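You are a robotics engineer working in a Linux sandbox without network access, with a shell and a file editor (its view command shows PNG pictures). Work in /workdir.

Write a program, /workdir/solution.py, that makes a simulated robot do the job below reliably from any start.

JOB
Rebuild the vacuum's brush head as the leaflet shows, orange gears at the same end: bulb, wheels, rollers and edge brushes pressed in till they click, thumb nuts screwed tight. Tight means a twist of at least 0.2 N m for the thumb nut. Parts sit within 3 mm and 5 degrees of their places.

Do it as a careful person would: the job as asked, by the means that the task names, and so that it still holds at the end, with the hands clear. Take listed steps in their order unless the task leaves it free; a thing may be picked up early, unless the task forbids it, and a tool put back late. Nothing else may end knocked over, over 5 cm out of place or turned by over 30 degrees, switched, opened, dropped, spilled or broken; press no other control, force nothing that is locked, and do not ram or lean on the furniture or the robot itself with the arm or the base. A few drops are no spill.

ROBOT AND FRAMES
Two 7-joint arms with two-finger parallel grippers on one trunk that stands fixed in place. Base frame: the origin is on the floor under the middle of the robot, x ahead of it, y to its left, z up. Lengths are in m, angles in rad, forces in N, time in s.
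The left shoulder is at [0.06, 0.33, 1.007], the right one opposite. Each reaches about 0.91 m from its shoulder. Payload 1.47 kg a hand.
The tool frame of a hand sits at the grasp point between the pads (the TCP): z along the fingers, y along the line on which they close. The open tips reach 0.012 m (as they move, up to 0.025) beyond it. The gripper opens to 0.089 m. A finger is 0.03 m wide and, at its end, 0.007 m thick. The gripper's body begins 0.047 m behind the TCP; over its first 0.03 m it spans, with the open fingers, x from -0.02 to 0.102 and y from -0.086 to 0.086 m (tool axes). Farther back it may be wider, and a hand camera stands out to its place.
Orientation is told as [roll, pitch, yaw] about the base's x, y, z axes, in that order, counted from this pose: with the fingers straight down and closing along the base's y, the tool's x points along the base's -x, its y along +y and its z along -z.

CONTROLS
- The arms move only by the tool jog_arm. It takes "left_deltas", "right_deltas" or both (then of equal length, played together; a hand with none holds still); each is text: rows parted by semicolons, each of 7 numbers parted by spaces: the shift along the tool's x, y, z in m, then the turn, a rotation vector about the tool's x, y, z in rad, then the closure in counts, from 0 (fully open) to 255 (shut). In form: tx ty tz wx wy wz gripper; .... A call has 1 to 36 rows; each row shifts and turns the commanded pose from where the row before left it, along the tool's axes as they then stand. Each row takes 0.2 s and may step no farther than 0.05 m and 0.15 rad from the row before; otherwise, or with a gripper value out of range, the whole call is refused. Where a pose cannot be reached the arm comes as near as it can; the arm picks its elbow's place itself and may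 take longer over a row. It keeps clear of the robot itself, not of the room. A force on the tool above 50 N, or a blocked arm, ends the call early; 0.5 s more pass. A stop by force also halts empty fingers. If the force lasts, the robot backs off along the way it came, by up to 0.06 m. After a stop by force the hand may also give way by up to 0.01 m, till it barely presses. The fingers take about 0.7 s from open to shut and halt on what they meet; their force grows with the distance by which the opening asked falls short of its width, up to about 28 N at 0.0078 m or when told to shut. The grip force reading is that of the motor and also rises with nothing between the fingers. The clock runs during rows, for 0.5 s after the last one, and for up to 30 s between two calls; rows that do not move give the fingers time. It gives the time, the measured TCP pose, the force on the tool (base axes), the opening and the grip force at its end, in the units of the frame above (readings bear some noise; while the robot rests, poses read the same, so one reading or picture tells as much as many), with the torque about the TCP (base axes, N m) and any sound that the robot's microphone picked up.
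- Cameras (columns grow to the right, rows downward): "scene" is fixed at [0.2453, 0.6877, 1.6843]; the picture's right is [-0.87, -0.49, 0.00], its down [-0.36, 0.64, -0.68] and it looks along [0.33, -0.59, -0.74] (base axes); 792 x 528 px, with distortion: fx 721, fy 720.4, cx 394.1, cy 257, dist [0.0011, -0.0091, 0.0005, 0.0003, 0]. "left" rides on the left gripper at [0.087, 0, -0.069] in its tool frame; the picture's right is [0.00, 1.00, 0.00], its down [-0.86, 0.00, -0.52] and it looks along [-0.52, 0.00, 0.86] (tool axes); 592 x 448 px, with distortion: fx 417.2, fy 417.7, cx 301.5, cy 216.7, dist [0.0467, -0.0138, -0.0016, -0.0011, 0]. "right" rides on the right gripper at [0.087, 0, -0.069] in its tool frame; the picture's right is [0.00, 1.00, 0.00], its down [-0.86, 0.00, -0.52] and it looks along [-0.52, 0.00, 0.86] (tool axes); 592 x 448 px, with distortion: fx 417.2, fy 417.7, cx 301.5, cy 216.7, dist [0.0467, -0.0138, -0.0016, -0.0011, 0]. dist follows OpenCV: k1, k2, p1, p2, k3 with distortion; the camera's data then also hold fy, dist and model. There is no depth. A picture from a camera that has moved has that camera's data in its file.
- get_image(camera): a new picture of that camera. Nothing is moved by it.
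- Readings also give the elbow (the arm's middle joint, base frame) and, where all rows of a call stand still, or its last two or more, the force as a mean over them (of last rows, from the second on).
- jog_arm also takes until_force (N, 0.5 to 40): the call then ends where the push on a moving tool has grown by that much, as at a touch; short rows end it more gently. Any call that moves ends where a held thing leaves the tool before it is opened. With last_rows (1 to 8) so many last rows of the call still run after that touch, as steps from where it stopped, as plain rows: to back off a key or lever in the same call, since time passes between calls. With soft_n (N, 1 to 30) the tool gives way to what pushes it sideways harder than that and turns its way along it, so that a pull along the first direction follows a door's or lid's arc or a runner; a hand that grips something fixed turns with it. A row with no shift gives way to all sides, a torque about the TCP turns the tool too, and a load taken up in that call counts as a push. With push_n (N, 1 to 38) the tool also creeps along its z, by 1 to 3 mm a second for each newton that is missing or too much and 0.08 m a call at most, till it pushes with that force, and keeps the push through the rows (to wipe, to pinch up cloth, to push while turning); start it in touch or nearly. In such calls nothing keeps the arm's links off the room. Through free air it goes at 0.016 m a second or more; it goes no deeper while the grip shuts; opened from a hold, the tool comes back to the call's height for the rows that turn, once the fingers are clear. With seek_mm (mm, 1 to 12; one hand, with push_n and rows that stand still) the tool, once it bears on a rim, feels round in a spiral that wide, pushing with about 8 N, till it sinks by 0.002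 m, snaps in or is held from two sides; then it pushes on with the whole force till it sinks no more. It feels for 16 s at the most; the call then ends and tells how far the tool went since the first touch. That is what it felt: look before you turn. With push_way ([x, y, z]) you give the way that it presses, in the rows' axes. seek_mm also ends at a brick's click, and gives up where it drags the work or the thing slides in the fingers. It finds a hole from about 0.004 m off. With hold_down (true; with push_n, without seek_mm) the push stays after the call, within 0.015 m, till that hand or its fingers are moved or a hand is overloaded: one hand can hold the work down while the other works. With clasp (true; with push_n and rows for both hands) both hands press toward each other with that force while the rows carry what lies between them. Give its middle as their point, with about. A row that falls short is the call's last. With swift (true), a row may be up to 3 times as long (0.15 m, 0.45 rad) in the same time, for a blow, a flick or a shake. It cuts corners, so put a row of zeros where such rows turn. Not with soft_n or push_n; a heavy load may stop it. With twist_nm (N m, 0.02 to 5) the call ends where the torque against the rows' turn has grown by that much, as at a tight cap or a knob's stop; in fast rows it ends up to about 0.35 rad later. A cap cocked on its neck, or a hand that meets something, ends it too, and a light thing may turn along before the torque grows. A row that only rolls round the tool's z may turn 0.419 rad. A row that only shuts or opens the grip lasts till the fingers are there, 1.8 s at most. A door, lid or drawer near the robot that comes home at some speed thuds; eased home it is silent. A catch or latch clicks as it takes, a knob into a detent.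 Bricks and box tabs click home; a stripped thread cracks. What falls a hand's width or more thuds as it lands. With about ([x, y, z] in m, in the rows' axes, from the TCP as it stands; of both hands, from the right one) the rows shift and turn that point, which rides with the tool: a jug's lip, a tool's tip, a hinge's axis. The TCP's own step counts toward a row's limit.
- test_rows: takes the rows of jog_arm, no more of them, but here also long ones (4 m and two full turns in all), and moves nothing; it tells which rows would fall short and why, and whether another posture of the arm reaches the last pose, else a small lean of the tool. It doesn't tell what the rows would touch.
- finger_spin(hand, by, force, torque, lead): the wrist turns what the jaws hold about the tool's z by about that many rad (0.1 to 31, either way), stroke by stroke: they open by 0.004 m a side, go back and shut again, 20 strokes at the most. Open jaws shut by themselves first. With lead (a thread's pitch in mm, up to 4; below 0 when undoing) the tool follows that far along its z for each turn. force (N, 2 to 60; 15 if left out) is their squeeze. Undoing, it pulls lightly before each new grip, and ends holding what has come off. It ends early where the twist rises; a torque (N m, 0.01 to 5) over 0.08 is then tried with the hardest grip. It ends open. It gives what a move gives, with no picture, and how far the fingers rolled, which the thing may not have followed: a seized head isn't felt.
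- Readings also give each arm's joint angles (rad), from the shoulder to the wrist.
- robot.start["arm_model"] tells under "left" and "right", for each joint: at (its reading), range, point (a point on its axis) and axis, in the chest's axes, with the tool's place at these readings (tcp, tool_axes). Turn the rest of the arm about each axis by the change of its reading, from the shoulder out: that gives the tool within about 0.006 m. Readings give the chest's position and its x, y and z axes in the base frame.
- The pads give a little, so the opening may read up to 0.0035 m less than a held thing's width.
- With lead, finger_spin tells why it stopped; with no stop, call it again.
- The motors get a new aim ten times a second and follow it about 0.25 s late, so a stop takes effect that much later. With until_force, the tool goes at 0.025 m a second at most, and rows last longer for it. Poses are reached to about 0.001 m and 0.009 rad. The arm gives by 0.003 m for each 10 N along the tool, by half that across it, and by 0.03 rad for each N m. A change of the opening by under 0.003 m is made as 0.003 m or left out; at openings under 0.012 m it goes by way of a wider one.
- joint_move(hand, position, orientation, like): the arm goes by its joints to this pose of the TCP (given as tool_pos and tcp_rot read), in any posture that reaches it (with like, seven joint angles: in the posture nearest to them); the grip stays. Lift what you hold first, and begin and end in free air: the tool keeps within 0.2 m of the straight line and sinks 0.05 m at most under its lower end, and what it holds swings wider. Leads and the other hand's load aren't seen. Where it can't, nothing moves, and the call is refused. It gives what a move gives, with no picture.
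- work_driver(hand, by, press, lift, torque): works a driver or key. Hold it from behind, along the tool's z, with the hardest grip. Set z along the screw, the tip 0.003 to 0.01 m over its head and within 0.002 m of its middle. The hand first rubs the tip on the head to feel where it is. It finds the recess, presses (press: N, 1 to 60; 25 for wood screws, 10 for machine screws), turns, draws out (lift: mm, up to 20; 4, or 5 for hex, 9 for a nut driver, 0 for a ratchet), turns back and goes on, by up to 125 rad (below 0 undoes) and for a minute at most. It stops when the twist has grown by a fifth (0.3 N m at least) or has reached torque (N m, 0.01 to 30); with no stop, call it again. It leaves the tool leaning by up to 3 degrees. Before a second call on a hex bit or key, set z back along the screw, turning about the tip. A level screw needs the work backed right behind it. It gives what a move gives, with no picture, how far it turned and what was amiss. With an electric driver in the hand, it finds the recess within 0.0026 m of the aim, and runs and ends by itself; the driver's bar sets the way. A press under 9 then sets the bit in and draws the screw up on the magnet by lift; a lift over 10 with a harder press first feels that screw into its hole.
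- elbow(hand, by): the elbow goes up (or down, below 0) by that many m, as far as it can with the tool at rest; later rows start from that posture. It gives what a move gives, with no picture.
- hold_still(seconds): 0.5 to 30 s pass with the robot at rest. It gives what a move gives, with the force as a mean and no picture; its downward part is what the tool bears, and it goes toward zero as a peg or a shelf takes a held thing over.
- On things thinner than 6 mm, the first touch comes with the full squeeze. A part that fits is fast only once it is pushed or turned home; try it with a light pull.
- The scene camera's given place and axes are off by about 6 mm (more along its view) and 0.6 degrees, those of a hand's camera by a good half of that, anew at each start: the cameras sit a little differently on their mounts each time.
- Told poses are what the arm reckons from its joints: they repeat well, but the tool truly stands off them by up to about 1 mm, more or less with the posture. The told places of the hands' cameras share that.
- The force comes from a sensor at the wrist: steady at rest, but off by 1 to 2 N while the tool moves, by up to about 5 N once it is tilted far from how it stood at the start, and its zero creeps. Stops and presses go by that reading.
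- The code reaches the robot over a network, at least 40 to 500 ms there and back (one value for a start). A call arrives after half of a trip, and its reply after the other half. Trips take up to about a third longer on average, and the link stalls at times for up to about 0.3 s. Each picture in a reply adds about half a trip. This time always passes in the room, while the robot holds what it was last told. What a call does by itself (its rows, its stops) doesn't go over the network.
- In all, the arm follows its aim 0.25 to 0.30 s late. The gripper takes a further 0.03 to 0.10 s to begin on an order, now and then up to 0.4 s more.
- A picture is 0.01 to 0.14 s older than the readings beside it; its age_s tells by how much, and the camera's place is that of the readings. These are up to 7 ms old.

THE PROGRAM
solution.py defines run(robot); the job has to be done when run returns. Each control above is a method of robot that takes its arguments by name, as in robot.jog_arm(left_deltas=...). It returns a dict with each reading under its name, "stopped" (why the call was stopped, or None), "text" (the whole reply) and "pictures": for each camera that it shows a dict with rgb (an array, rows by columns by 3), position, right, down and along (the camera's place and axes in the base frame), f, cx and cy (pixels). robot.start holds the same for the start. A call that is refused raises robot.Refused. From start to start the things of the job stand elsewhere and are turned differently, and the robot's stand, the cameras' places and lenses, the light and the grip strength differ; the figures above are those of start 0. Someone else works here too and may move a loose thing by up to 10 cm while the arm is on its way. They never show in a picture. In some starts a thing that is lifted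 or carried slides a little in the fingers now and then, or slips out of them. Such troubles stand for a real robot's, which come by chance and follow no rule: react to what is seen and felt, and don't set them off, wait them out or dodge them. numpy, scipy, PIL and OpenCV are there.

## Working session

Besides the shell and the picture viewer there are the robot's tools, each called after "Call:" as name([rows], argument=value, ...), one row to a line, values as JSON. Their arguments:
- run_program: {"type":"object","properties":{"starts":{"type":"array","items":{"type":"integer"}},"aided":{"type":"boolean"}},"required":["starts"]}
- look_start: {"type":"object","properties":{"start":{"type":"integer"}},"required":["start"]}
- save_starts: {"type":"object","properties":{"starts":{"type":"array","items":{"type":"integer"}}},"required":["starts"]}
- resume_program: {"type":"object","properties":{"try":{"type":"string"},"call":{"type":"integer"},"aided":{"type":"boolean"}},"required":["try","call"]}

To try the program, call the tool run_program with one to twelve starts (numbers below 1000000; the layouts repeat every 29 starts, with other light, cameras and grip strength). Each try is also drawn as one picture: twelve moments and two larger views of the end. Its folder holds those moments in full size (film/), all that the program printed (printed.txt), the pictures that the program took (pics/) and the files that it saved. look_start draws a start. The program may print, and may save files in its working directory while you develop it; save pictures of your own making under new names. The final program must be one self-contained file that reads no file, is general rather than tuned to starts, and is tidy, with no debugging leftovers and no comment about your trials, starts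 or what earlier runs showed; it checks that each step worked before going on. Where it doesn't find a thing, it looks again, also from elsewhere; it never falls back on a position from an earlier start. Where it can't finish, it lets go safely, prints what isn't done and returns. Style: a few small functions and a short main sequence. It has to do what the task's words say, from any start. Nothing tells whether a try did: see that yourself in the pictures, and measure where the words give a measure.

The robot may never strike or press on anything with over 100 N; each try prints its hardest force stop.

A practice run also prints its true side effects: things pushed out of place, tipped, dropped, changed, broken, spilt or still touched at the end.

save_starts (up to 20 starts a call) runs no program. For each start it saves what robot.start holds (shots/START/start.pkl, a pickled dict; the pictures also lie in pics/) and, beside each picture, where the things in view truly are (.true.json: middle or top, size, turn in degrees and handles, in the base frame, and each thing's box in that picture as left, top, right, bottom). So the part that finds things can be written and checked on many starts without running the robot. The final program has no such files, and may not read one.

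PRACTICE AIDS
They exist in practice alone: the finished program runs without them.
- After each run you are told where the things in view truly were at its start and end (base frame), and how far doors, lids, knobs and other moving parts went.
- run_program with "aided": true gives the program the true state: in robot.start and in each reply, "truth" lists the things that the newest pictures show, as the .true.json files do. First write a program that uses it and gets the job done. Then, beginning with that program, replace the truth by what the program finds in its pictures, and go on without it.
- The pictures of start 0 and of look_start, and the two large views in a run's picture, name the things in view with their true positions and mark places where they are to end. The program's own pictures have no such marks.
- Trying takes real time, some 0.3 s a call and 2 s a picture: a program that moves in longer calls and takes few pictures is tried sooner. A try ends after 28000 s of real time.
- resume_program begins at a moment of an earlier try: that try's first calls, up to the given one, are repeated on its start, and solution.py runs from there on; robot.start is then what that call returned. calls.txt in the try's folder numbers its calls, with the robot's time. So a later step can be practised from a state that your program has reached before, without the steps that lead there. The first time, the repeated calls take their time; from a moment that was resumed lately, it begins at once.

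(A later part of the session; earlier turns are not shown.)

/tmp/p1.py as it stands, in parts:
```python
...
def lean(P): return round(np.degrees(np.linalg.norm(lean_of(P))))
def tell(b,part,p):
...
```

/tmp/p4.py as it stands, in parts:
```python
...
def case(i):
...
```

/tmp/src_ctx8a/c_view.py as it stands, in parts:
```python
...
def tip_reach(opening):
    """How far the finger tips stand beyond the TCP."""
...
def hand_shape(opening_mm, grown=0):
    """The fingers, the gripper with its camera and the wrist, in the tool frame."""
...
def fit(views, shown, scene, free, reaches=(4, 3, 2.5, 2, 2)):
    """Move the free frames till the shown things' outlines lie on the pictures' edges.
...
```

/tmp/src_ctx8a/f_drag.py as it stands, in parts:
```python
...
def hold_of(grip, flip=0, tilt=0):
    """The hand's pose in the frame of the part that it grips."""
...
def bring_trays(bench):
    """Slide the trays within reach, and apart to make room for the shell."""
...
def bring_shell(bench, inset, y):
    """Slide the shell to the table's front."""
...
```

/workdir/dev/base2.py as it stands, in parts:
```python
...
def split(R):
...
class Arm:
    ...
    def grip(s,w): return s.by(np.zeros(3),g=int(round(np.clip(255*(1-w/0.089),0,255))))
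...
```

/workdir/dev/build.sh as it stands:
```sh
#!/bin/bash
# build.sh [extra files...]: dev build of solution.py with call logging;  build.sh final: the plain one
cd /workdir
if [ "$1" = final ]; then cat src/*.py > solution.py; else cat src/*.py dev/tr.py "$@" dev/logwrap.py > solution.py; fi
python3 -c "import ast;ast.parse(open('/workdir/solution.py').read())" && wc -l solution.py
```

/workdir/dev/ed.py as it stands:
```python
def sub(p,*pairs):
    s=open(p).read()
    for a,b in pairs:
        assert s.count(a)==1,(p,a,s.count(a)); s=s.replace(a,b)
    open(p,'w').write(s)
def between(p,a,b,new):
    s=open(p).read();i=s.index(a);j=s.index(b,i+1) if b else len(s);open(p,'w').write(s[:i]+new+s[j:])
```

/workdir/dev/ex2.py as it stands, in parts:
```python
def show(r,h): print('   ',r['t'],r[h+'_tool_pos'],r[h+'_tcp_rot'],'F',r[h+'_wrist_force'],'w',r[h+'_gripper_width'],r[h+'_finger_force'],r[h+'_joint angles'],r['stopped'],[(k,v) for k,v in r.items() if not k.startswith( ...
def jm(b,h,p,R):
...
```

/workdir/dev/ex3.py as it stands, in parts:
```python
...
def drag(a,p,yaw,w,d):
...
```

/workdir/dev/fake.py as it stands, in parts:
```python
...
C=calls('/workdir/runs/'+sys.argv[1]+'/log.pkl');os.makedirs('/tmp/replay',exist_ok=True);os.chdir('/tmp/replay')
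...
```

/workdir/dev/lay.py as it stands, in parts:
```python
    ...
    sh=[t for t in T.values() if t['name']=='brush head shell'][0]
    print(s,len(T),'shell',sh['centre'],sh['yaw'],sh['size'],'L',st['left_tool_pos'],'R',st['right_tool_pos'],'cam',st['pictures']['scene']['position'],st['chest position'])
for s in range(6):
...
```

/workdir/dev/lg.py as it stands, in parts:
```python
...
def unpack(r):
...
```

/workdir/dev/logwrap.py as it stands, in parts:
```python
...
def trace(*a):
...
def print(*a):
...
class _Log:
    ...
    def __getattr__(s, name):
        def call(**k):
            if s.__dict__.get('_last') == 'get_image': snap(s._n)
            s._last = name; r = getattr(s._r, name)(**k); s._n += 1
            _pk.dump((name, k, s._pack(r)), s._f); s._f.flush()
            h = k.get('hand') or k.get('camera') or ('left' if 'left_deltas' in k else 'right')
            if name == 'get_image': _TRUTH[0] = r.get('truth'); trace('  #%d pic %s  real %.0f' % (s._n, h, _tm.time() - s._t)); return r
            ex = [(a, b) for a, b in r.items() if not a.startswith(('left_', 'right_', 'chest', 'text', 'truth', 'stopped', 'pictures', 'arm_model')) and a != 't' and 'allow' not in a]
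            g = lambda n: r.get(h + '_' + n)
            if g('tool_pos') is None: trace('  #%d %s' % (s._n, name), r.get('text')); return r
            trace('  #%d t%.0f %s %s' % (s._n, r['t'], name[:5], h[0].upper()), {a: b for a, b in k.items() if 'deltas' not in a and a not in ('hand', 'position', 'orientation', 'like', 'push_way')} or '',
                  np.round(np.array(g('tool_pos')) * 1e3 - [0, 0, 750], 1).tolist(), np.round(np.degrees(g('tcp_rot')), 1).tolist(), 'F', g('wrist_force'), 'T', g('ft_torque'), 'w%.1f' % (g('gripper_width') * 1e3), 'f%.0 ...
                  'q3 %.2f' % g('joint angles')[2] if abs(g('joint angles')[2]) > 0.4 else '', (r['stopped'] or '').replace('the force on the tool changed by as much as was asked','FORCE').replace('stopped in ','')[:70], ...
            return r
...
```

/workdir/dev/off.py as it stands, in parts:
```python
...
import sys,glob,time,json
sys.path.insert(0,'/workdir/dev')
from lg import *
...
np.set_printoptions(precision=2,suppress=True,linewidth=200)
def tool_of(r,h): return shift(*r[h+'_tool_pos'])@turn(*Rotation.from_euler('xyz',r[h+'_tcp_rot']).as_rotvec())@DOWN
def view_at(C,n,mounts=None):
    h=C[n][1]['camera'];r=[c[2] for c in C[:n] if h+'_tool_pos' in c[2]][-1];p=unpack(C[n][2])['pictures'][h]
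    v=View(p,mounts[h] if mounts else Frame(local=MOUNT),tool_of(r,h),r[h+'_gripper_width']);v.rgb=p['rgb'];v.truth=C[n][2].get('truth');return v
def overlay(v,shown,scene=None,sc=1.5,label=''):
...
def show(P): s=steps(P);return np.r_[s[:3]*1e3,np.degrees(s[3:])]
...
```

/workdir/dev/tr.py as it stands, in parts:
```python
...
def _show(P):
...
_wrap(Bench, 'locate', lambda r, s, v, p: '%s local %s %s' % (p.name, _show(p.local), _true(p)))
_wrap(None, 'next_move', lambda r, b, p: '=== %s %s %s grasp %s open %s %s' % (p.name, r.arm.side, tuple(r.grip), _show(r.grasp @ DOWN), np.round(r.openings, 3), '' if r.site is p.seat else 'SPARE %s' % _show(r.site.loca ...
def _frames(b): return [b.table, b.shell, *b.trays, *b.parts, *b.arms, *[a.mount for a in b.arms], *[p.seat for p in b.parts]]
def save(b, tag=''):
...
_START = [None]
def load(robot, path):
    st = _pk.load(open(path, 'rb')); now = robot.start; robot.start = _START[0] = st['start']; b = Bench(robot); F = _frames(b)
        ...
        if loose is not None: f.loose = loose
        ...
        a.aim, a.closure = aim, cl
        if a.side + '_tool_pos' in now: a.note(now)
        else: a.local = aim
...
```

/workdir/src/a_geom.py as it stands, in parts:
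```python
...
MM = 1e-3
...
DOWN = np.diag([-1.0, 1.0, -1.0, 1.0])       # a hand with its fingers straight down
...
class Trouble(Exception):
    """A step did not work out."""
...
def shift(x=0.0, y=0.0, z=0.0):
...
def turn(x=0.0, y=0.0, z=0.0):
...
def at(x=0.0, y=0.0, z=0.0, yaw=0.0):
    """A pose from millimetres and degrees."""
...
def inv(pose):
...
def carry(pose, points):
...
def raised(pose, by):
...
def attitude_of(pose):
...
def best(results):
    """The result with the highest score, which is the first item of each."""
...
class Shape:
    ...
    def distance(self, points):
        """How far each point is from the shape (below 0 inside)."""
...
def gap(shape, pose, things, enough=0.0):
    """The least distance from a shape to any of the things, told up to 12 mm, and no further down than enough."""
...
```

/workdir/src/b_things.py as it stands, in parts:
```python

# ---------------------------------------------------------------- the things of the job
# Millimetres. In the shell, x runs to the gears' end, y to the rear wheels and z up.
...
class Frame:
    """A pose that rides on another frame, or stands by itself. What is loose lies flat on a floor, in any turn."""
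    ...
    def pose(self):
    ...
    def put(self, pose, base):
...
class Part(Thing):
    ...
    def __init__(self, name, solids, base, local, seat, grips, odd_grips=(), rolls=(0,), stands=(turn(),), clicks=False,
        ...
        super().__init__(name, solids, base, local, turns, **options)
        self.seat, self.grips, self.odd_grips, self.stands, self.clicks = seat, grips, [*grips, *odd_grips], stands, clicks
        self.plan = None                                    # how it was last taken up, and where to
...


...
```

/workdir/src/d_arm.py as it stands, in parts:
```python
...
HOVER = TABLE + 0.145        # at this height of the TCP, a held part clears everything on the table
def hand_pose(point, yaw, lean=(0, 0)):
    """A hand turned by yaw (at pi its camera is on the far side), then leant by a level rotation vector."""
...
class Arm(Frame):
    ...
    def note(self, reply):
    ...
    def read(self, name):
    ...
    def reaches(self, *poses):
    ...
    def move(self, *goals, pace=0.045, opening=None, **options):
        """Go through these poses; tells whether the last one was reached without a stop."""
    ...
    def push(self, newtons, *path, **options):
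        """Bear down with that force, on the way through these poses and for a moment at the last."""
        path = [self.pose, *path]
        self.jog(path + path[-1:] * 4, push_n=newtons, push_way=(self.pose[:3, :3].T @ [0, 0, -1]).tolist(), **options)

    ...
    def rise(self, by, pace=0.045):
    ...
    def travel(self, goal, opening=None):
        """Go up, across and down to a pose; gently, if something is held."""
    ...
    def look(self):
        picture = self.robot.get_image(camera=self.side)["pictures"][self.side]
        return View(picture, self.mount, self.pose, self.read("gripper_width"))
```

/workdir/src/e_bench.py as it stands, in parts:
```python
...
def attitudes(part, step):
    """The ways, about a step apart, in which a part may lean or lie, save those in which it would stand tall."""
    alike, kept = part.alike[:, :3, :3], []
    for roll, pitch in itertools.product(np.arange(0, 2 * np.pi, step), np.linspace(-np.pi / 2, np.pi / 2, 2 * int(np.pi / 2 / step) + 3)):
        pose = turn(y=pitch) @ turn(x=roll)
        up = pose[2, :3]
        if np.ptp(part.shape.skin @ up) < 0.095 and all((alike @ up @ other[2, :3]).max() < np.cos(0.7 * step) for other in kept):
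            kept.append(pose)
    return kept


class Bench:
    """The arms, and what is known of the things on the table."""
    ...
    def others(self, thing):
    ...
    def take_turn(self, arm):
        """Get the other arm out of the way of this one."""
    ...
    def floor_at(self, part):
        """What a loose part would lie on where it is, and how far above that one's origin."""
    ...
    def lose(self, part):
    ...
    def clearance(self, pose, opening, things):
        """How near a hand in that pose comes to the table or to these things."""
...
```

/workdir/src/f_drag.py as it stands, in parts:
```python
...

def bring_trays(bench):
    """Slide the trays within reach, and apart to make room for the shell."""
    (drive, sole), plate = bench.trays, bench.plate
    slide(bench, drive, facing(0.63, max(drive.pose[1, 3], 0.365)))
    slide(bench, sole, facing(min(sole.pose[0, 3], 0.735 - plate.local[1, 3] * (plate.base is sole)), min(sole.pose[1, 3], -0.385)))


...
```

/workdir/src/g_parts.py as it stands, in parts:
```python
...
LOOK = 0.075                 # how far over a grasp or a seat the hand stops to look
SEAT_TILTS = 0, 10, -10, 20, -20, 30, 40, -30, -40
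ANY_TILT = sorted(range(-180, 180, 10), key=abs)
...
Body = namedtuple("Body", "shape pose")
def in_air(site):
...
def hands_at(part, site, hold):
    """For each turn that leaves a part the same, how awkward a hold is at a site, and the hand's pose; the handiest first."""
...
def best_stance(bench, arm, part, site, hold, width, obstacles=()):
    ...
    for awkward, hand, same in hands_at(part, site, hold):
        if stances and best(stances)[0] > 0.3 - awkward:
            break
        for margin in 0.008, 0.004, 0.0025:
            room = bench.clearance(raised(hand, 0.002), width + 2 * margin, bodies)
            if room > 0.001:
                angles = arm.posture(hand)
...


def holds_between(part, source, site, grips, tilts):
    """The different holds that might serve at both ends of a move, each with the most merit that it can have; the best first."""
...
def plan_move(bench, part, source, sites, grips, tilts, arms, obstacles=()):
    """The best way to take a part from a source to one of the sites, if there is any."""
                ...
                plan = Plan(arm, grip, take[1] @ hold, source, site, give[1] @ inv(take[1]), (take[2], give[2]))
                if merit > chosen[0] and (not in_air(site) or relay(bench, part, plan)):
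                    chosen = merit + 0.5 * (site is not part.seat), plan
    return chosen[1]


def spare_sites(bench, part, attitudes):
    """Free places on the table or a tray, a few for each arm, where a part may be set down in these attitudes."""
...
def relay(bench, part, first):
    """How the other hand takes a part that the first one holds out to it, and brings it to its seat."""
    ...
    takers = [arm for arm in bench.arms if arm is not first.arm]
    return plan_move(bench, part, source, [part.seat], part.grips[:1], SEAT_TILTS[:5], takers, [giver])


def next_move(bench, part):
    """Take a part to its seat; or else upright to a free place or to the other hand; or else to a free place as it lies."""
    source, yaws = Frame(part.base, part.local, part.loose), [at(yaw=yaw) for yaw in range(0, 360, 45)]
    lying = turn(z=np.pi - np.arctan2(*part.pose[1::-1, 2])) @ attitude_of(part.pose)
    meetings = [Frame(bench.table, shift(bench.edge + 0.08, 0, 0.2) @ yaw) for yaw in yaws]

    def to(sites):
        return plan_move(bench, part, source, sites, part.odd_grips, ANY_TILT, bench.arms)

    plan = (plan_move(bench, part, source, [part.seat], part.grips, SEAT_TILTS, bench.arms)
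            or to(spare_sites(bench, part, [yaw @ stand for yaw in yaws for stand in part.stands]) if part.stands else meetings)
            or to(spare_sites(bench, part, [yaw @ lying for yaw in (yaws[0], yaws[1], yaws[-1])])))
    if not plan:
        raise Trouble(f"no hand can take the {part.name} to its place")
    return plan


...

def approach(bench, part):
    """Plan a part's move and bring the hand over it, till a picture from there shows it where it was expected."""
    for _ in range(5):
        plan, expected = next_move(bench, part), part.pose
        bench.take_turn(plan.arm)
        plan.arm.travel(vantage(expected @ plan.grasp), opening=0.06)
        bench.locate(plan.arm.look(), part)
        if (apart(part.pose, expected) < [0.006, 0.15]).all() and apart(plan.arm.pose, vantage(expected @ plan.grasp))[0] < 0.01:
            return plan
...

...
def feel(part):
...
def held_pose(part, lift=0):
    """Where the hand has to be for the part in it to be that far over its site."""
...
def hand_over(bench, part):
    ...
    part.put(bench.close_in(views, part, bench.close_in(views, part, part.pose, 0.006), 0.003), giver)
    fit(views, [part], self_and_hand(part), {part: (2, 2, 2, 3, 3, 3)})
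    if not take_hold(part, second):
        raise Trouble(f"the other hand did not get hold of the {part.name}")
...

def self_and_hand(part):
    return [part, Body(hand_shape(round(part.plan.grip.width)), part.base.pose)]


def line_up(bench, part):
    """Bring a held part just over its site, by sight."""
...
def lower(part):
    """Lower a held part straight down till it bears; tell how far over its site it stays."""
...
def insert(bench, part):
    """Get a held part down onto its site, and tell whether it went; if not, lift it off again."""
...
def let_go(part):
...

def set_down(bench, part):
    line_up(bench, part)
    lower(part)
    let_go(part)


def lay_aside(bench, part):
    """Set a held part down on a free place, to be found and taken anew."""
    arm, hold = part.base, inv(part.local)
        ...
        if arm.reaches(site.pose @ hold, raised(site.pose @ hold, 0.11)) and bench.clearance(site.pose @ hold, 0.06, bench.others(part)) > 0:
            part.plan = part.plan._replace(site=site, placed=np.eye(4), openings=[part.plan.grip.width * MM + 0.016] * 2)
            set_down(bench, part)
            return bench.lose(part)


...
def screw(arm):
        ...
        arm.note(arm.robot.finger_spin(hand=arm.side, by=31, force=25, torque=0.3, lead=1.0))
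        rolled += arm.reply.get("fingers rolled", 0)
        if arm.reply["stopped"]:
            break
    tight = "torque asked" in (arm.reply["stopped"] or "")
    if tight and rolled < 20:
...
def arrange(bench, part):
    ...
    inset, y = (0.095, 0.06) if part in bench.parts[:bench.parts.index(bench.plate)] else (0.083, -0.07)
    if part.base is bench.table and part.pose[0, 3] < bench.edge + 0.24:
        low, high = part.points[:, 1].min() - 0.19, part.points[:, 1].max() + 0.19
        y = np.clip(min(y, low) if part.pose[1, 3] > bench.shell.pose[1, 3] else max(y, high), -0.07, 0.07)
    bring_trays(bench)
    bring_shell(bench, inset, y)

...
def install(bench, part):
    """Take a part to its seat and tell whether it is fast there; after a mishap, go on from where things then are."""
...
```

```bash
cd /workdir; cat > /tmp/p6.py <<'E'
exec(open('/tmp/p4.py').read().split("if __name__=='__main__' and")[0])
b,part=case(27);source=Frame(part.base,part.local)
for g in part.odd_grips[2:]:
  for tilt in 0,180:
    for _,h,same in hands_at(part,source,hold_of(g,0,tilt)):
        s=hand_shape(42);print(g,tilt,show(inv(b.shell.pose)@h),[(t.name,round(1e3*gap(s,raised(h,.002),[t]),1)) for t in b.others(part) if gap(s,raised(h,.002),[t])<.012])
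        p=carry(inv(b.shell.pose)@raised(h,.002),s.skin);d=b.shell.shape.distance(p);print(p[d.argmin()]*1e3,s.skin[d.argmin()]*1e3,d.min())
E
OMP_NUM_THREADS=1 python3 /tmp/p6.py
```

```text
Grip(axis=2, width=37.4, tips=-1.5, spot=(29, 0, 0)) 180 [ -99.14  -26.4    29.97  -40.64 -174.34    2.38] [('shell', np.float64(-3.2))]
[-119.73  -48.23    9.48] [  8.57 -28.    23.42] -0.0012292460211938833
Grip(axis=2, width=37.4, tips=-1.5, spot=(-29, 0, 0)) 180 [ -47.13  -52.05   29.36  -40.64 -174.34    2.38] [('shell', np.float64(-2.7))]
[-53.49 -88.38  18.38] [-10.5  -35.    13.92] -0.001288894747837284
```

```bash
cd /workdir; cat > /tmp/e3.py <<'E'
import sys; sys.path.insert(0,'/workdir/dev')
from ed import *
sub('src/b_things.py',('self.seat, self.grips, self.odd_grips, self.stands, self.clicks = seat, grips, [*grips, *odd_grips], stands, clicks',
 'self.seat, self.grips, self.odd_grips, self.stands, self.clicks = seat, grips, list(odd_grips), stands, clicks'))
sub('src/g_parts.py',
('''                if merit > chosen[0] and (not in_air(site) or relay(bench, part, plan)):
                    chosen''','''                if merit > chosen[0]:
                    if in_air(site) and not relay(bench, part, plan):
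                        break
                    chosen'''),
('''def set_down(bench, part):
    line_up(bench, part)
    lower(part)
    let_go(part)
''','''def set_down(bench, part):
    """Put a held part on a spare site; unless it stands there, it has to be found anew."""
    line_up(bench, part)
    lower(part)
    let_go(part)
    if not part.loose:
        bench.lose(part)
'''),
('''            part.plan = part.plan._replace(site=site, placed=np.eye(4), openings=[part.plan.grip.width * MM + 0.016] * 2)
            set_down(bench, part)
            return bench.lose(part)
''','''            site.loose = False
            part.plan = part.plan._replace(site=site, placed=np.eye(4), openings=[part.plan.grip.width * MM + 0.016] * 2)
            return set_down(bench, part)
'''),
('''        plan, expected = next_move(bench, part), part.pose
''','''        plan, expected = next_move(bench, part), part.pose
        if not plan:
            tease_out(bench, part)
            raise Trouble(f"no hand can grip the {part.name} where it lies")
'''),
('''def approach(bench, part):''','''def tease_out(bench, part):
    """Drag a part towards more open floor, with the shut finger tips on top of it."""
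    arm, points, others, drags = bench.arms[int(part.pose[1, 3] < 0)], part.points, bench.others(part), []
    clutter = np.vstack([other.points for other in others])
    clutter = KDTree(clutter[clutter[:, 2] > points[:, 2].min() + 0.003, :2])
    top = np.r_[part.pose[:2, 3], points[:, 2].max() + tip_reach(0)]
    for angle, yaw in itertools.product(np.arange(12) * np.pi / 6, np.arange(8) * np.pi / 4):
        way, hand = 0.03 * np.array([np.cos(angle), np.sin(angle), 0]), hand_pose(top, yaw)
        room = sum(clutter.query((points + share * way)[:, :2])[0].clip(0, 0.02).mean() for share in (0.5, 1))
        drags.append((room + min(bench.clearance(pose, 0, others) for pose in (hand, shift(*way) @ hand)) - 0.1 * way[0], hand, way))
    for _, hand, way in sorted(drags, key=lambda drag: -drag[0]):
        if arm.reaches(raised(hand, LOOK), hand, shift(*way) @ hand):
            bench.take_turn(arm)
            arm.travel(raised(hand, 0.01), opening=0)
            arm.move(raised(hand, -0.025), until_force=3)
            arm.push(4, *arm.between(arm.pose, shift(*way) @ arm.pose, 0.003))
            arm.rise(0.03, pace=0.01)
            break
    bench.lose(part)


def approach(bench, part):'''),
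('''    if part.base is bench.table and part.pose[0, 3] < bench.edge + 0.24:
''','''    stray = part.base is bench.table and not part.loose and part.pose[0, 3] < bench.edge + 0.24
    if stray:
'''),
('''    bring_trays(bench)
    bring_shell(bench, inset, y)''','''    bring_trays(bench, 0.035 * stray)
    bring_shell(bench, inset, y)'''))
between('src/g_parts.py','def next_move','# ------','''def next_move(bench, part):
    """Take a part to its seat; or else upright to a free place or to the other hand; or else to lie on a free place."""
    source, yaws = Frame(part.base, part.local), [at(yaw=yaw) for yaw in (0, 45, -45, 90, -90, 135, -135, 180)]
    lying = turn(y=-np.pi / 2) if part.pose[2, 2] < -0.7 else turn(z=np.pi - np.arctan2(*part.pose[1::-1, 2])) @ attitude_of(part.pose)
    meetings = [Frame(bench.table, shift(bench.edge + 0.08, 0, 0.2) @ yaw) for yaw in yaws]

    def onto(attitudes):
        return plan_move(bench, part, source, spare_sites(bench, part, attitudes), part.grips + part.odd_grips, ANY_TILT, bench.arms)

    return (plan_move(bench, part, source, [part.seat], part.grips, SEAT_TILTS, bench.arms)
            or (onto([yaw @ stand for yaw in yaws for stand in part.stands]) if part.stands
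                else plan_move(bench, part, source, meetings, part.odd_grips, ANY_TILT, bench.arms))
            or onto([yaw @ lying for yaw in yaws[:3]]))


''')
sub('src/f_drag.py',('def bring_trays(bench):','def bring_trays(bench, room):'),('max(drive.pose[1, 3], 0.365)','max(drive.pose[1, 3], 0.365 + room)'),('min(sole.pose[1, 3], -0.385)','min(sole.pose[1, 3], -0.385 - room)'))
sub('src/e_bench.py',('''save those in which it would stand tall."""''','''save those in which it would stand tall.

    The plate is too wide to turn over as it falls.
    """'''),
('''        if np.ptp(part.shape.skin @ up) < 0.095 and all((alike @ up @ other[2, :3]).max() < np.cos(0.7 * step) for other in kept):
''','''        possible = np.ptp(part.shape.skin @ up) < 0.095 and (up[2] > 0 or part.name != "sole plate")
        if possible and all((alike @ up @ other[2, :3]).max() < np.cos(0.7 * step) for other in kept):
'''))
sub('dev/tr.py',("lambda r, b, p: '=== %s","lambda r, b, p: '=== NO PLAN' if r is None else '=== %s"))
sub('/tmp/p1.py',("""        try: p=next_move(b,part)
        except Trouble: out""","""        p=next_move(b,part)
        if not p: out"""),("if p.site.pose[2,2]>.9: pose=","if p.site.pose[2,2]<.9: break\n        pose="))
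E
python3 /tmp/e3.py; export OMP_NUM_THREADS=1; (timeout 400 python3 /tmp/p1.py 0 18 22 24 26 > /tmp/p1a.txt 2>&1 &) ; timeout 400 python3 /tmp/p1.py 0 28 30 36 1 4 6 10 > /tmp/p1b.txt 2>&1; sleep 20; cat /tmp/p1a.txt /tmp/p1b.txt | sort -n | cut -c1-260
```

```text
1 thumb nut sole plate edge 0.48  SEAT r Y(26, -4.5, (0, 0, 0)) lean 0>0 open 16 1s
4 squeegee sole plate edge 0.48  AIR r Z(21, -0.9, (42, 0, 0)) lean 13>90 open 16 1s | SEAT l Y(4, 1.5, (0, 0, 0)) lean 0>0 open 16
6 circuit board drive tray edge 0.48  AIR l X(60, -1.5, (0, 0, -8)) lean 0>80 open 8 1s | SEAT r Y(6, -5, (0, 0, 0)) lean 0>0 open 16
10 bearing block drive tray edge 0.48  STAND[ 0.53 -0.15] l X(12.2, 11.8, (0, 0, 0)) lean 60>30 open 16 1s | SEAT l Y(26.2, 0, (0, 0, 0)) lean 0>0 open 16 0s
18 bulb shell edge 0.48  LAY[0.72 0.18] l Y(14.2, -4.5, (0, 0, 0)) lean 5>5 open 16 3s
22 lens shell edge 0.48  SEAT r Y(3.2, 3, (0, 0, 0)) lean 29>0 open 16 1s
24 rear wheel shell edge 0.48  NONE 15s
26 sole plate shell edge 0.48 (overlap) NONE 0s
28 bulb drive tray edge 0.48  LAY[0.73 0.22] l Y(14.2, -2, (0, 0, 4)) lean 5>5 open 5 3s
30 bearing block shell edge 0.48  SEAT r X(12.2, 11.8, (0, 0, 0)) lean 0>0 open 16 1s
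36 rear wheel drive tray edge 0.48  SEAT l X(13.6, 8, (0, 0, 0)) lean 14>0 open 16 0s
```

```bash
cd /workdir; sed -i 's/\[part.seat\], part.grips\[:1\], SEAT_TILTS\[:5\]/[part.seat], part.grips, SEAT_TILTS[:5]/' src/g_parts.py; export OMP_NUM_THREADS=1;  (timeout 400 python3 /tmp/p1.py 0 18 28 > /tmp/p1a.txt 2>&1 &) ; python3 /tmp/v1.py 24 26 22 30 28 29 && echo ok; sleep 10; cat /tmp/p1a.txt; python3 - <<'E'
import pickle
D=pickle.load(open('/workdir/dev/drops.pkl','rb'))
for i,d in enumerate(D): print(i,d['run'],d['name'],d['state'],d['pics'])
E
head -20 runs/019_start121/calls.txt; ls runs/019_start121
```

```text
24 rear wheel [-66.19  -4.13  26.83  -3.11   6.25 -88.14] shell gap 0.0
26 sole plate [ 15.38  13.78  57.89  -2.8  177.81  11.63] shell gap -0.9
22 lens [-94.67  54.16  46.5   22.51 -22.97  89.51] shell gap 0.0
30 bearing block [ -27.7   -21.81   24.25   -0.5     0.35 -175.7 ] shell gap -0.0
28 bulb [ 55.01 -27.35  11.25 -62.98 -74.78 -69.56] drive tray gap 0.1
29 idler gear [-66.02  -0.14  19.29   1.38  12.2  163.78] shell gap -0.0
ok
18 bulb shell edge 0.48  LAY[0.72 0.18] l Y(14.2, -4.5, (0, 0, 0)) lean 5>5 open 16 2s
28 bulb drive tray edge 0.48  LAY[0.73 0.22] l Y(14.2, -2, (0, 0, 4)) lean 5>5 open 5 2s
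0 019_start121 thumb nut 88 [90, 92, 94, 96]
1 019_start121 thumb nut 104 [106, 108, 110, 112]
2 019_start121 front roller 120 [122, 124, 126, 128]
3 019_start121 front roller 136 [138, 140, 142, 144]
4 019_start121 squeegee 152 [154, 156, 158, 160]
5 019_start121 edge brush 188 [190, 192, 194, 196]
6 019_start124 circuit board 73 [75, 77, 79, 81]
7 019_start124 bulb 89 [91, 93, 95, 97]
8 019_start124 idler gear 105 [107, 109, 111, 113]
9 019_start124 bearing block 121 [123, 125, 127, 129]
10 019_start124 bearing block 137 [139, 141, 143, 145]
11 019_start124 motor 155 [157, 159, 161, 163]
12 019_start124 lens 171 [173, 175, 177, 179]
13 019_start124 brush roll 187 [189, 191, 193, 195]
14 019_start124 rear wheel 203 [205, 207, 209, 211]
15 019_start124 rear wheel 219 [221, 223, 225, 227]
16 019_start124 sole plate 247 [249, 251, 253, 255]
17 019_start127 circuit board 74 [76, 78, 80, 82]
18 019_start127 bulb 90 [92, 94, 96, 98]
19 019_start127 idler gear 106 [108, 110, 112, 114]
20 019_start127 bearing block 122 [124, 126, 128, 130]
21 019_start127 motor 168 [170, 172, 174, 176]
22 019_start127 lens 184 [186, 188, 190, 192]
23 019_start127 brush roll 200 [202, 204, 206, 208]
24 019_start127 rear wheel 216 [218, 220, 222, 224]
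25 019_start127 rear wheel 232 [234, 236, 238, 240]
26 019_start127 sole plate 259 [261, 263, 265, 267]
27 019_start137 circuit board 74 [76, 78, 80, 82]
28 019_start137 bulb 90 [92, 94, 96, 98]
29 019_start137 idler gear 106 [108, 110, 112, 114]
30 019_start137 bearing block 122 [124, 126, 128, 130]
31 019_start137 bearing block 138 [140, 142, 144, 146]
32 019_start137 motor 154 [156, 158, 160, 162]
33 019_start137 lens 170 [172, 174, 176, 178]
34 019_start137 brush roll 186 [188, 190, 192, 194]
35 019_start137 rear wheel 202 [204, 206, 208, 210]
36 019_start137 rear wheel 218 [220, 222, 224, 226]
37 019_start137 sole plate 245 [247, 249, 251, 253]
1 4.6 s joint_move
2 7.8 s joint_move
3 10.1 s jog_arm
4 10.3 s get_image
5 12.8 s jog_arm
6 12.9 s get_image
7 16.8 s jog_arm
8 19.0 s jog_arm
9 19.1 s get_image
10 22.2 s jog_arm
11 22.3 s get_image
12 30.9 s jog_arm
13 31.0 s get_image
14 33.8 s jog_arm
15 33.8 s get_image
16 36.5 s jog_arm
17 36.7 s get_image
18 39.4 s jog_arm
19 39.5 s get_image
20 42.2 s jog_arm
calls.txt
film
film.png
log.pkl
pics
printed.txt
snaps.pkl
solution.py
state104.pkl
state112.pkl
state120.pkl
state128.pkl
state136.pkl
state144.pkl
state152.pkl
state160.pkl
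state188.pkl
state196.pkl
state33.pkl
state80.pkl
state88.pkl
state96.pkl
trace.txt
```

```bash
cd /workdir; cat > /tmp/p6.py <<'E'
exec(open('/tmp/p4.py').read().split("if __name__=='__main__' and")[0])
for c in 18,28:
  b,part=case(c);source=Frame(part.base,part.local);site=Frame(b.table,shift(b.edge+.08,0,.2))
  for most,grip,hold in holds_between(part,source,site,part.odd_grips,ANY_TILT):
    h=hands_at(part,source,hold)[0];g=hands_at(part,site,hold)[0]
    giver=Body(hand_shape(14),site.pose@hold)
    print(c,lean(h[1]),lean(g[1]),'%.2f'%most,'room %.1f'%(1e3*b.clearance(raised(h[1],.002),grip.width*MM+.005,b.others(part))),'self %.1f'%(1e3*b.clearance(raised(h[1],.002),grip.width*MM+.005,[part])),
      'taker',[round(1e3*max(b.clearance(raised(site.pose@at(yaw=y)@hold_of(gr),.002),.0222,[giver]) for y in range(0,360,20)),1) for gr in part.grips])
E
OMP_NUM_THREADS=1 python3 /tmp/p6.py | sed 's/np.float64//g'
```

```text
18 63 30 -2.67 room -2.0 self 0.2 taker [(-27.6), (-27.1)]
18 63 30 -2.67 room -46.8 self -46.8 taker [(-27.6), (-27.1)]
18 54 40 -2.67 room -27.3 self -27.3 taker [(-36.7), (-30.2)]
18 54 40 -2.67 room -1.3 self 0.2 taker [(-8.6), (-5.2)]
18 44 50 -2.67 room -6.5 self -6.5 taker [(-24.0), (-24.0)]
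18 44 50 -2.67 room -1.2 self 0.3 taker [(-5.7), (-3.0)]
18 34 60 -2.67 room -1.5 self 0.8 taker [(-3.0), (-0.5)]
18 34 60 -2.67 room -2.5 self 0.8 taker [(-20.5), (-15.8)]
18 24 70 -2.68 room -2.0 self 1.3 taker [(-7.1), (-1.0)]
18 24 70 -2.68 room -2.0 self 1.3 taker [(-2.5), (2.8)]
18 14 80 -2.68 room -2.0 self 1.7 taker [(-0.8), (5.6)]
18 14 80 -2.68 room -2.0 self 1.7 taker [(-0.8), (5.6)]
18 5 90 -2.70 room -2.0 self 2.4 taker [(1.1), (7.6)]
18 5 90 -2.70 room -2.0 self 2.4 taker [(1.1), (7.6)]
28 60 30 -2.66 room -3.3 self 0.1 taker [(-27.6), (-27.1)]
28 60 30 -2.66 room -43.8 self -43.8 taker [(-27.6), (-27.1)]
28 50 40 -2.66 room -23.8 self -23.8 taker [(-36.7), (-30.2)]
28 50 40 -2.66 room -3.3 self 0.1 taker [(-8.6), (-5.2)]
28 40 50 -2.66 room -2.6 self 0.3 taker [(-5.7), (-3.0)]
28 40 50 -2.66 room -2.8 self -2.8 taker [(-24.0), (-24.0)]
28 30 60 -2.66 room -1.6 self 0.7 taker [(-20.5), (-15.8)]
28 30 60 -2.66 room -1.6 self 0.7 taker [(-3.0), (-0.5)]
28 20 70 -2.67 room -1.5 self 1.1 taker [(-7.1), (-1.0)]
28 20 70 -2.67 room -1.5 self 1.1 taker [(-2.5), (2.8)]
28 11 80 -2.68 room -1.5 self 1.6 taker [(-0.8), (5.6)]
28 11 80 -2.68 room -1.5 self 1.6 taker [(-0.8), (5.6)]
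28 5 90 -2.76 room -1.1 self 2.3 taker [(1.1), (7.6)]
28 5 90 -2.76 room -1.1 self 2.3 taker [(1.1), (7.6)]
```

```bash
cd /workdir; cat dev/fake.py; cat > /tmp/dry.py <<'E'
# dry run of install() on a kinematic stub, to catch plain errors
exec(open('/tmp/p4.py').read().split("if __name__=='__main__' and")[0])
class Stub:
    class Refused(Exception): pass
    def __init__(s,b,part,pic): s.b,s.part,s.pic=b,part,pic;s.P={a.side:a.home for a in b.arms};s.w={'left':.089,'right':.089};s.heard=''
    def reply(s,**k):
        r=dict(stopped=None,**k)
        for h,P in s.P.items():
            r.update({h+'_tool_pos':P[:3,3],h+'_tcp_rot':Rotation.from_matrix((P@DOWN)[:3,:3]).as_euler('xyz'),h+'_gripper_width':s.w[h],h+'_joint angles':[0]*7,h+'_wrist_force':[0,0,10]})
        return r
    def jog_arm(s,**k):
        h='left' if 'left_deltas' in k else 'right';rows=k[h+'_deltas'].split(';');assert len(rows)<=36
        for row in rows:
            v=np.array(row.split(),float);assert np.linalg.norm(v[:3])<=.05 and np.linalg.norm(v[3:6])<=.15,v;s.P[h]=s.P[h]@shift(*v[:3])@turn(*v[3:6])
        s.w[h]=max(.089*(1-v[6]/255),WIDTH[0] if v[6]==255 else 0)
        print('   jog',h,len(rows),show(s.P[h])[:3]-[0,0,750],lean(s.P[h]),v[6],{a:b for a,b in k.items() if 'deltas' not in a and a!='push_way'})
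        return s.reply(heard='snap' if k.get('push_n',0)>20 else '')
    def joint_move(s,hand,position,orientation,like):
        s.P[hand]=shift(*position)@turn(*Rotation.from_euler('xyz',orientation).as_rotvec())@DOWN;print('   JOINT',hand,np.round(position,3),np.round(like,2));return s.reply()
    def get_image(s,camera): print('   pic',camera);return dict(pictures={camera:s.pic})
    def finger_spin(s,**k): return {**s.reply(),'stopped':'torque asked','fingers rolled':30}
WIDTH=[0];_th=take_hold
def take_hold(part,plan): WIDTH[0]=plan.grip.width*MM;print('TAKE',tell(b,part,plan));return _th(part,plan)
Bench.follow=lambda *a:True;Bench.confirm=lambda *a,**k:True;Bench.spot=lambda *a:True
def _hunt(s,p): print('HUNT');s.known.append(p);p.put(max(p.pose@p.alike,key=lambda q:q[2,2]-abs(q[2,1])),s.floor_at(p)[0])
Bench.hunt=_hunt
_ci=Bench.close_in
Bench.close_in=lambda s,v,p,pose,c:(_ci(s,v,p,pose,c),pose)[1]
for c in map(int,sys.argv[1:]):
    b,part=case(c);C=_RUNS[D[c]['run']][0];pic=list(unpack(C[D[c]['pics'][0]][2])['pictures'].values())[0];pic['rgb']=pic['rgb']*0+100
    r=Stub(b,part,pic)
    for a in b.arms: a.robot=r;a.note(r.reply());a.aim=a.pose
    print('=====',c,part.name);print('RESULT',install(b,part))
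E
OMP_NUM_THREADS=1 timeout 500 python3 /tmp/dry.py 6 2>&1 | cut -c1-150 | head -70
```

```text
# replay a log offline against the current solution.py, as far as the calls agree:  fake.py run
import sys,os;sys.path.insert(0,'/workdir/dev')
from lg import *
C=calls('/workdir/runs/'+sys.argv[1]+'/log.pkl');os.makedirs('/tmp/replay',exist_ok=True);os.chdir('/tmp/replay')
class End(BaseException): pass
class R:
    start=unpack(C[0][2]);n=0
    class Refused(Exception): pass
    def __getattr__(s,name):
        def call(**k):
            R.n+=1
            if R.n>=len(C) or C[R.n][0]!=name or (len(sys.argv)>2 and R.n>int(sys.argv[2])): print('diverged at',R.n,name,str(k)[:200]);raise End
            return unpack(C[R.n][2])
        return call
exec(compile(open('/workdir/solution.py').read(),'/workdir/solution.py','exec'))
try: run(R())
except End: pass
===== 6 circuit board
   jog left 7 [614.94 289.84 100.73] 0 83.0 {}
   pic left
TAKE AIR l X(60, -1.5, (0, 0, -8)) lean 0>80 open 8
   jog left 1 [614.94 289.88  60.73] 0 60.0 {}
   jog left 1 [614.93 289.97  25.73] 0 60.0 {'until_force': 5}
   jog left 1 [614.93 289.97  25.73] 0 255.0 {}
   jog left 5 [614.93 289.97  50.73] 0 255.0 {}
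   jog left 5 [614.93 289.98 195.  ] 0 255.0 {}
   JOINT left [ 0.55 -0.01  0.94] [ 1.03  0.72 -0.    1.53 -1.28  1.65 -0.86]
   jog right 10 [561.88   0.   294.97] 0 83.0 {}
   pic left
   pic right
TAKE SEAT r Y(6, -5, (0, 0, 0)) lean 0>0 open 16
   jog right 1 [561.88   0.   254.97] 0 192.0 {}
   jog right 1 [561.88   0.   219.97] 0 192.0 {'until_force': 5}
   jog right 1 [561.88   0.   219.97] 0 255.0 {}
   jog left 1 [548.37 -13.51 195.37] 80 37.0 {}
   jog left 6 [506.59 -55.29 205.79] 80 37.0 {}
   JOINT left [0.42 0.42 0.98] [-0.25 -0.34  0.    2.34 -0.    1.14 -0.25]
   jog right 7 [606.83 110.63 117.58] 0 255.0 {}
   pic right
   jog right 2 [606.83 110.63  60.58] 0 255.0 {'until_force': 6}
   pic right
   jog right 1 [606.83 110.62  56.59] 0 255.0 {'until_force': 6}
   jog right 10 [606.83 110.62  37.59] 0 255.0 {'until_force': 4}
   jog right 1 [606.83 110.62  37.59] 0 192.0 {}
   jog right 6 [606.82 110.64  63.58] 0 192.0 {}
   jog right 19 [601.55 106.35 147.87] 6 0.0 {}
   pic right
RESULT True
```

```bash
cd /workdir; cat > /tmp/e4.py <<'E'
import sys; sys.path.insert(0,'/workdir/dev')
from ed import *
sub('src/g_parts.py',
('''        if stances and best(stances)[0] > 0.3 - awkward:
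            break
''','''        if stances and best(stances)[0] > 0.3 - awkward:
            break
        if in_air(site) and hand[2, 2] > -0.8 and arm.sign * hand[1, 2] > -0.3:       # each hand keeps to its own side
            continue
'''),
('''    fit(views, [part], self_and_hand(part), {part: (2, 2, 2, 3, 3, 3)})
''','''    fit(views, [part], [part, Body(hand_shape(round(first.grip.width)), giver.pose)], {part: (2, 2, 2, 3, 3, 3)})
'''),
('''def self_and_hand(part):
    return [part, Body(hand_shape(round(part.plan.grip.width)), part.base.pose)]


''',''))
E
python3 /tmp/e4.py; export OMP_NUM_THREADS=1; (timeout 500 python3 /tmp/dry.py 4 18 1 > /tmp/o1.txt 2>&1 &); timeout 500 python3 /tmp/dry.py 6 27 2 > /tmp/o2.txt 2>&1; sleep 20; grep -v "jog\|pic" /tmp/o1.txt /tmp/o2.txt | cut -c1-170 | head -70; grep -A12 "= 27" /tmp/o2.txt
```

```text
/tmp/o1.txt:===== 4 squeegee
/tmp/o1.txt:TAKE AIR r Z(21, -0.9, (42, 0, 0)) lean 13>90 open 16
/tmp/o1.txt:   JOINT right [ 0.61 -0.02  0.95] [ 0.1   0.76  0.    1.58  1.52  1.62 -0.77]
/tmp/o1.txt:TAKE SEAT l Y(4, 1.5, (0, 0, 0)) lean 0>0 open 16
/tmp/o1.txt:   JOINT right [ 0.42 -0.42  0.98] [-0.24 -0.34 -0.    2.34 -0.    1.14 -0.24]
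/tmp/o1.txt:RESULT True
/tmp/o1.txt:===== 18 bulb
/tmp/o1.txt:TAKE LAY[0.72 0.18] l Y(14.2, -4.5, (0, 0, 0)) lean 5>5 open 16
/tmp/o1.txt:HUNT
/tmp/o1.txt:TAKE AIR l Y(10, -3, (0, 0, -19)) lean 34>60 open 16
/tmp/o1.txt:   JOINT left [0.57 0.02 0.94] [0.21 0.68 0.   1.4  0.97 1.56 0.98]
/tmp/o1.txt:TAKE SEAT r Y(14.2, -2, (0, 0, 4)) lean 0>0 open 16
/tmp/o1.txt:RESULT True
/tmp/o1.txt:===== 1 thumb nut
/tmp/o1.txt:TAKE SEAT r Y(26, -4.5, (0, 0, 0)) lean 0>0 open 16
/tmp/o1.txt:RESULT True
/tmp/o2.txt:===== 6 circuit board
/tmp/o2.txt:TAKE AIR l X(60, -1.5, (0, 0, -8)) lean 0>80 open 8
/tmp/o2.txt:   JOINT left [0.55 0.01 0.94] [0.49 0.13 0.   2.38 2.73 0.8  0.24]
/tmp/o2.txt:TAKE SEAT r Y(6, -5, (0, 0, 0)) lean 0>0 open 16
/tmp/o2.txt:   JOINT left [0.42 0.42 0.98] [-0.25 -0.34  0.    2.34 -0.    1.14 -0.25]
/tmp/o2.txt:RESULT True
/tmp/o2.txt:===== 27 circuit board
/tmp/o2.txt:Mishap: no hand can grip the circuit board where it lies.
/tmp/o2.txt:HUNT
/tmp/o2.txt:Mishap: no hand can grip the circuit board where it lies.
/tmp/o2.txt:HUNT
/tmp/o2.txt:Mishap: no hand can grip the circuit board where it lies.
/tmp/o2.txt:HUNT
/tmp/o2.txt:Mishap: no hand can grip the circuit board where it lies.
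/tmp/o2.txt:HUNT
/tmp/o2.txt:Mishap: no hand can grip the circuit board where it lies.
/tmp/o2.txt:HUNT
/tmp/o2.txt:Mishap: no hand can grip the circuit board where it lies.
/tmp/o2.txt:HUNT
/tmp/o2.txt:Mishap: no hand can grip the circuit board where it lies.
/tmp/o2.txt:HUNT
/tmp/o2.txt:Mishap: no hand can grip the circuit board where it lies.
/tmp/o2.txt:HUNT
/tmp/o2.txt:Mishap: no hand can grip the circuit board where it lies.
/tmp/o2.txt:HUNT
/tmp/o2.txt:Mishap: no hand can grip the circuit board where it lies.
/tmp/o2.txt:Traceback (most recent call last):
/tmp/o2.txt:  File "/tmp/dry.py", line 33, in <module>
/tmp/o2.txt:    print('=====',c,part.name);print('RESULT',install(b,part))
/tmp/o2.txt:                                              ~~~~~~~^^^^^^^^
/tmp/o2.txt:  File "/workdir/src/g_parts.py", line 424, in install
/tmp/o2.txt:    raise Trouble(f"the {part.name} could not be fitted")
/tmp/o2.txt:Trouble: the circuit board could not be fitted
===== 27 circuit board
   jog left 20 [538.36 133.84  45.72] 0 255.0 {}
   jog left 1 [538.36 133.84  10.72] 0 255.0 {'until_force': 3}
   jog left 14 [538.36 103.84  10.72] 0 255.0 {'push_n': 4}
   jog left 3 [538.36 103.84  40.72] 0 255.0 {}
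Mishap: no hand can grip the circuit board where it lies.
   jog left 1 [538.36 103.84  40.72] 0 215.0 {}
   jog left 5 [538.36 103.84  70.72] 0 215.0 {}
   jog left 2 [538.36 103.84 145.  ] 0 215.0 {}
HUNT
   jog left 4 [538.36 133.84  45.72] 0 255.0 {}
   jog left 1 [538.36 133.84  10.72] 0 255.0 {'until_force': 3}
   jog left 14 [538.36 103.84  10.72] 0 255.0 {'push_n': 4}
```

```bash
cd /workdir; cat > /tmp/e4.py <<'E'
import sys; sys.path.insert(0,'/workdir/dev')
from ed import *
sub('src/g_parts.py',
('''        if in_air(site) and hand[2, 2] > -0.8 and arm.sign * hand[1, 2] > -0.3:       # each hand keeps to its own side
            continue
''','''        if in_air(site) and hand[2, 2] > -0.9 and hand[:2, 2] @ [0.5, -arm.sign] < 0.4:       # each hand keeps to its own side
            continue
'''))
E
python3 /tmp/e4.py; export OMP_NUM_THREADS=1; timeout 500 python3 /tmp/dry.py 6 12 33 4 2>&1 | grep -v "jog\|pic" | cut -c1-170
```

```text
===== 6 circuit board
TAKE AIR l X(60, -1.5, (0, 0, -8)) lean 0>80 open 8
   JOINT left [ 0.54 -0.    0.94] [ 0.86  0.23  0.    2.28 -2.08  1.02 -0.56]
TAKE SEAT r Y(6, -5, (0, 0, 0)) lean 0>0 open 16
   JOINT left [0.42 0.42 0.98] [-0.25 -0.34  0.    2.34 -0.    1.14 -0.25]
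RESULT True
===== 12 lens
TAKE AIR l Z(40, -0.5, (40, 0, 0)) lean 30>90 open 16
   JOINT left [0.59 0.02 0.95] [ 0.21  0.41  0.    2.13  2.05  1.26 -1.04]
TAKE SEAT r Y(3.2, 3, (0, 0, 0)) lean 0>0 open 5
   JOINT left [0.42 0.42 0.98] [-0.25 -0.34  0.    2.34 -0.    1.14 -0.25]
RESULT True
===== 33 lens
TAKE AIR l Z(40, -0.5, (40, 0, 0)) lean 9>90 open 16
   JOINT left [0.52 0.02 0.95] [ 0.14  0.43  0.    2.12  1.69  1.49 -0.98]
TAKE SEAT r Y(3.2, 3, (0, 0, 0)) lean 0>0 open 16
   JOINT left [0.42 0.42 0.98] [-0.24 -0.34 -0.    2.35 -0.    1.14 -0.24]
RESULT True
===== 4 squeegee
TAKE AIR r Z(21, -0.9, (42, 0, 0)) lean 13>90 open 16
   JOINT right [ 0.61 -0.02  0.95] [ 0.1   0.76  0.    1.58  1.52  1.62 -0.77]
TAKE SEAT l Y(4, 1.5, (0, 0, 0)) lean 0>0 open 16
   JOINT right [ 0.42 -0.42  0.98] [-0.24 -0.34 -0.    2.34 -0.    1.14 -0.24]
RESULT True
```

Call:
save_starts(starts=[201,202,203,204,205,206,207,208])

```text
shots/201: start.pkl, pics/000_scene.true.json, pics/000_right.true.json, pics/000_left.true.json
shots/202: start.pkl, pics/000_scene.true.json, pics/000_right.true.json, pics/000_left.true.json
shots/203: start.pkl, pics/000_scene.true.json, pics/000_right.true.json, pics/000_left.true.json
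shots/204: start.pkl, pics/000_scene.true.json, pics/000_right.true.json, pics/000_left.true.json
shots/205: start.pkl, pics/000_scene.true.json, pics/000_right.true.json, pics/000_left.true.json
shots/206: start.pkl, pics/000_scene.true.json, pics/000_right.true.json, pics/000_left.true.json
shots/207: start.pkl, pics/000_scene.true.json, pics/000_right.true.json, pics/000_left.true.json
shots/208: start.pkl, pics/000_scene.true.json, pics/000_right.true.json, pics/000_left.true.json
```

```bash
cd /workdir; cat > dev/mk13.py <<'E'
# mk13.py '{start: [(part index, drop fraction or None), ...]}' -> dev/ex13.py
import sys,pickle
J=eval(sys.argv[1]);K={}
for s,v in J.items():
    st=pickle.load(open(f'/workdir/shots/{s}/start.pkl','rb'));K[tuple(round(float(x),3) for x in list(st['left_tool_pos'])+list(st['right_tool_pos']))]=dict(v)
assert len(K)==len(J)
open('/workdir/dev/ex13.py','w').write('''# own drops, and recovery from them
_JOBS = %r
def _job():
    key = np.r_[_START[0]['left_tool_pos'], _START[0]['right_tool_pos']]
    return _JOBS[min(_JOBS, key=lambda k: np.abs(key - k).sum())]
_inst2, _lu, _hunt, _DROP, _N = install, line_up, Bench.hunt, {}, [0]
def install(b, part):
    k = b.parts.index(part)
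    if k in _job():
        _DROP[part], _N[0] = _job()[k], 0
        try: return _inst2(b, part)
        except _Enough:
            print('DEV FAIL too many hunts', part.name)
            if part in b.known: b.known.remove(part)
class _Enough(BaseException): pass
_rum = Bench.rummage
def _rum2(s, *a):
    _N[0] += 1
    if _N[0] > 9: raise _Enough
    return _rum(s, *a)
Bench.rummage = _rum2
def line_up(b, part):
    if part.plan.site is part.seat and _DROP.get(part) is not None:
        arm = part.base; up = [raised(p, max(HOVER - p[2, 3], 0)) for p in (arm.pose, held_pose(part, LOOK))]
        path = arm.between(*up, 0.01); b.take_turn(arm)
        arm.move(up[0], path[int(_DROP.pop(part) * (len(path) - 1))])
        arm.move(opening=part.plan.grip.width * MM + 0.012); arm.move(opening=0)
        trace('DROP', part.name, _show(part.pose)); save(b, 'dropped'); feel(part)
    return _lu(b, part)
def put_trays_back(b, places): pass
''' % K)
E
python3 dev/mk13.py '{201:[(0,0.3),(2,0.8)],202:[(1,0.25),(3,0.2)],203:[(10,None),(11,None),(15,0.15)],204:[(6,0.3),(8,0.85)]}' && dev/build.sh dev/ex13.py
```

```text
1741 solution.py
```

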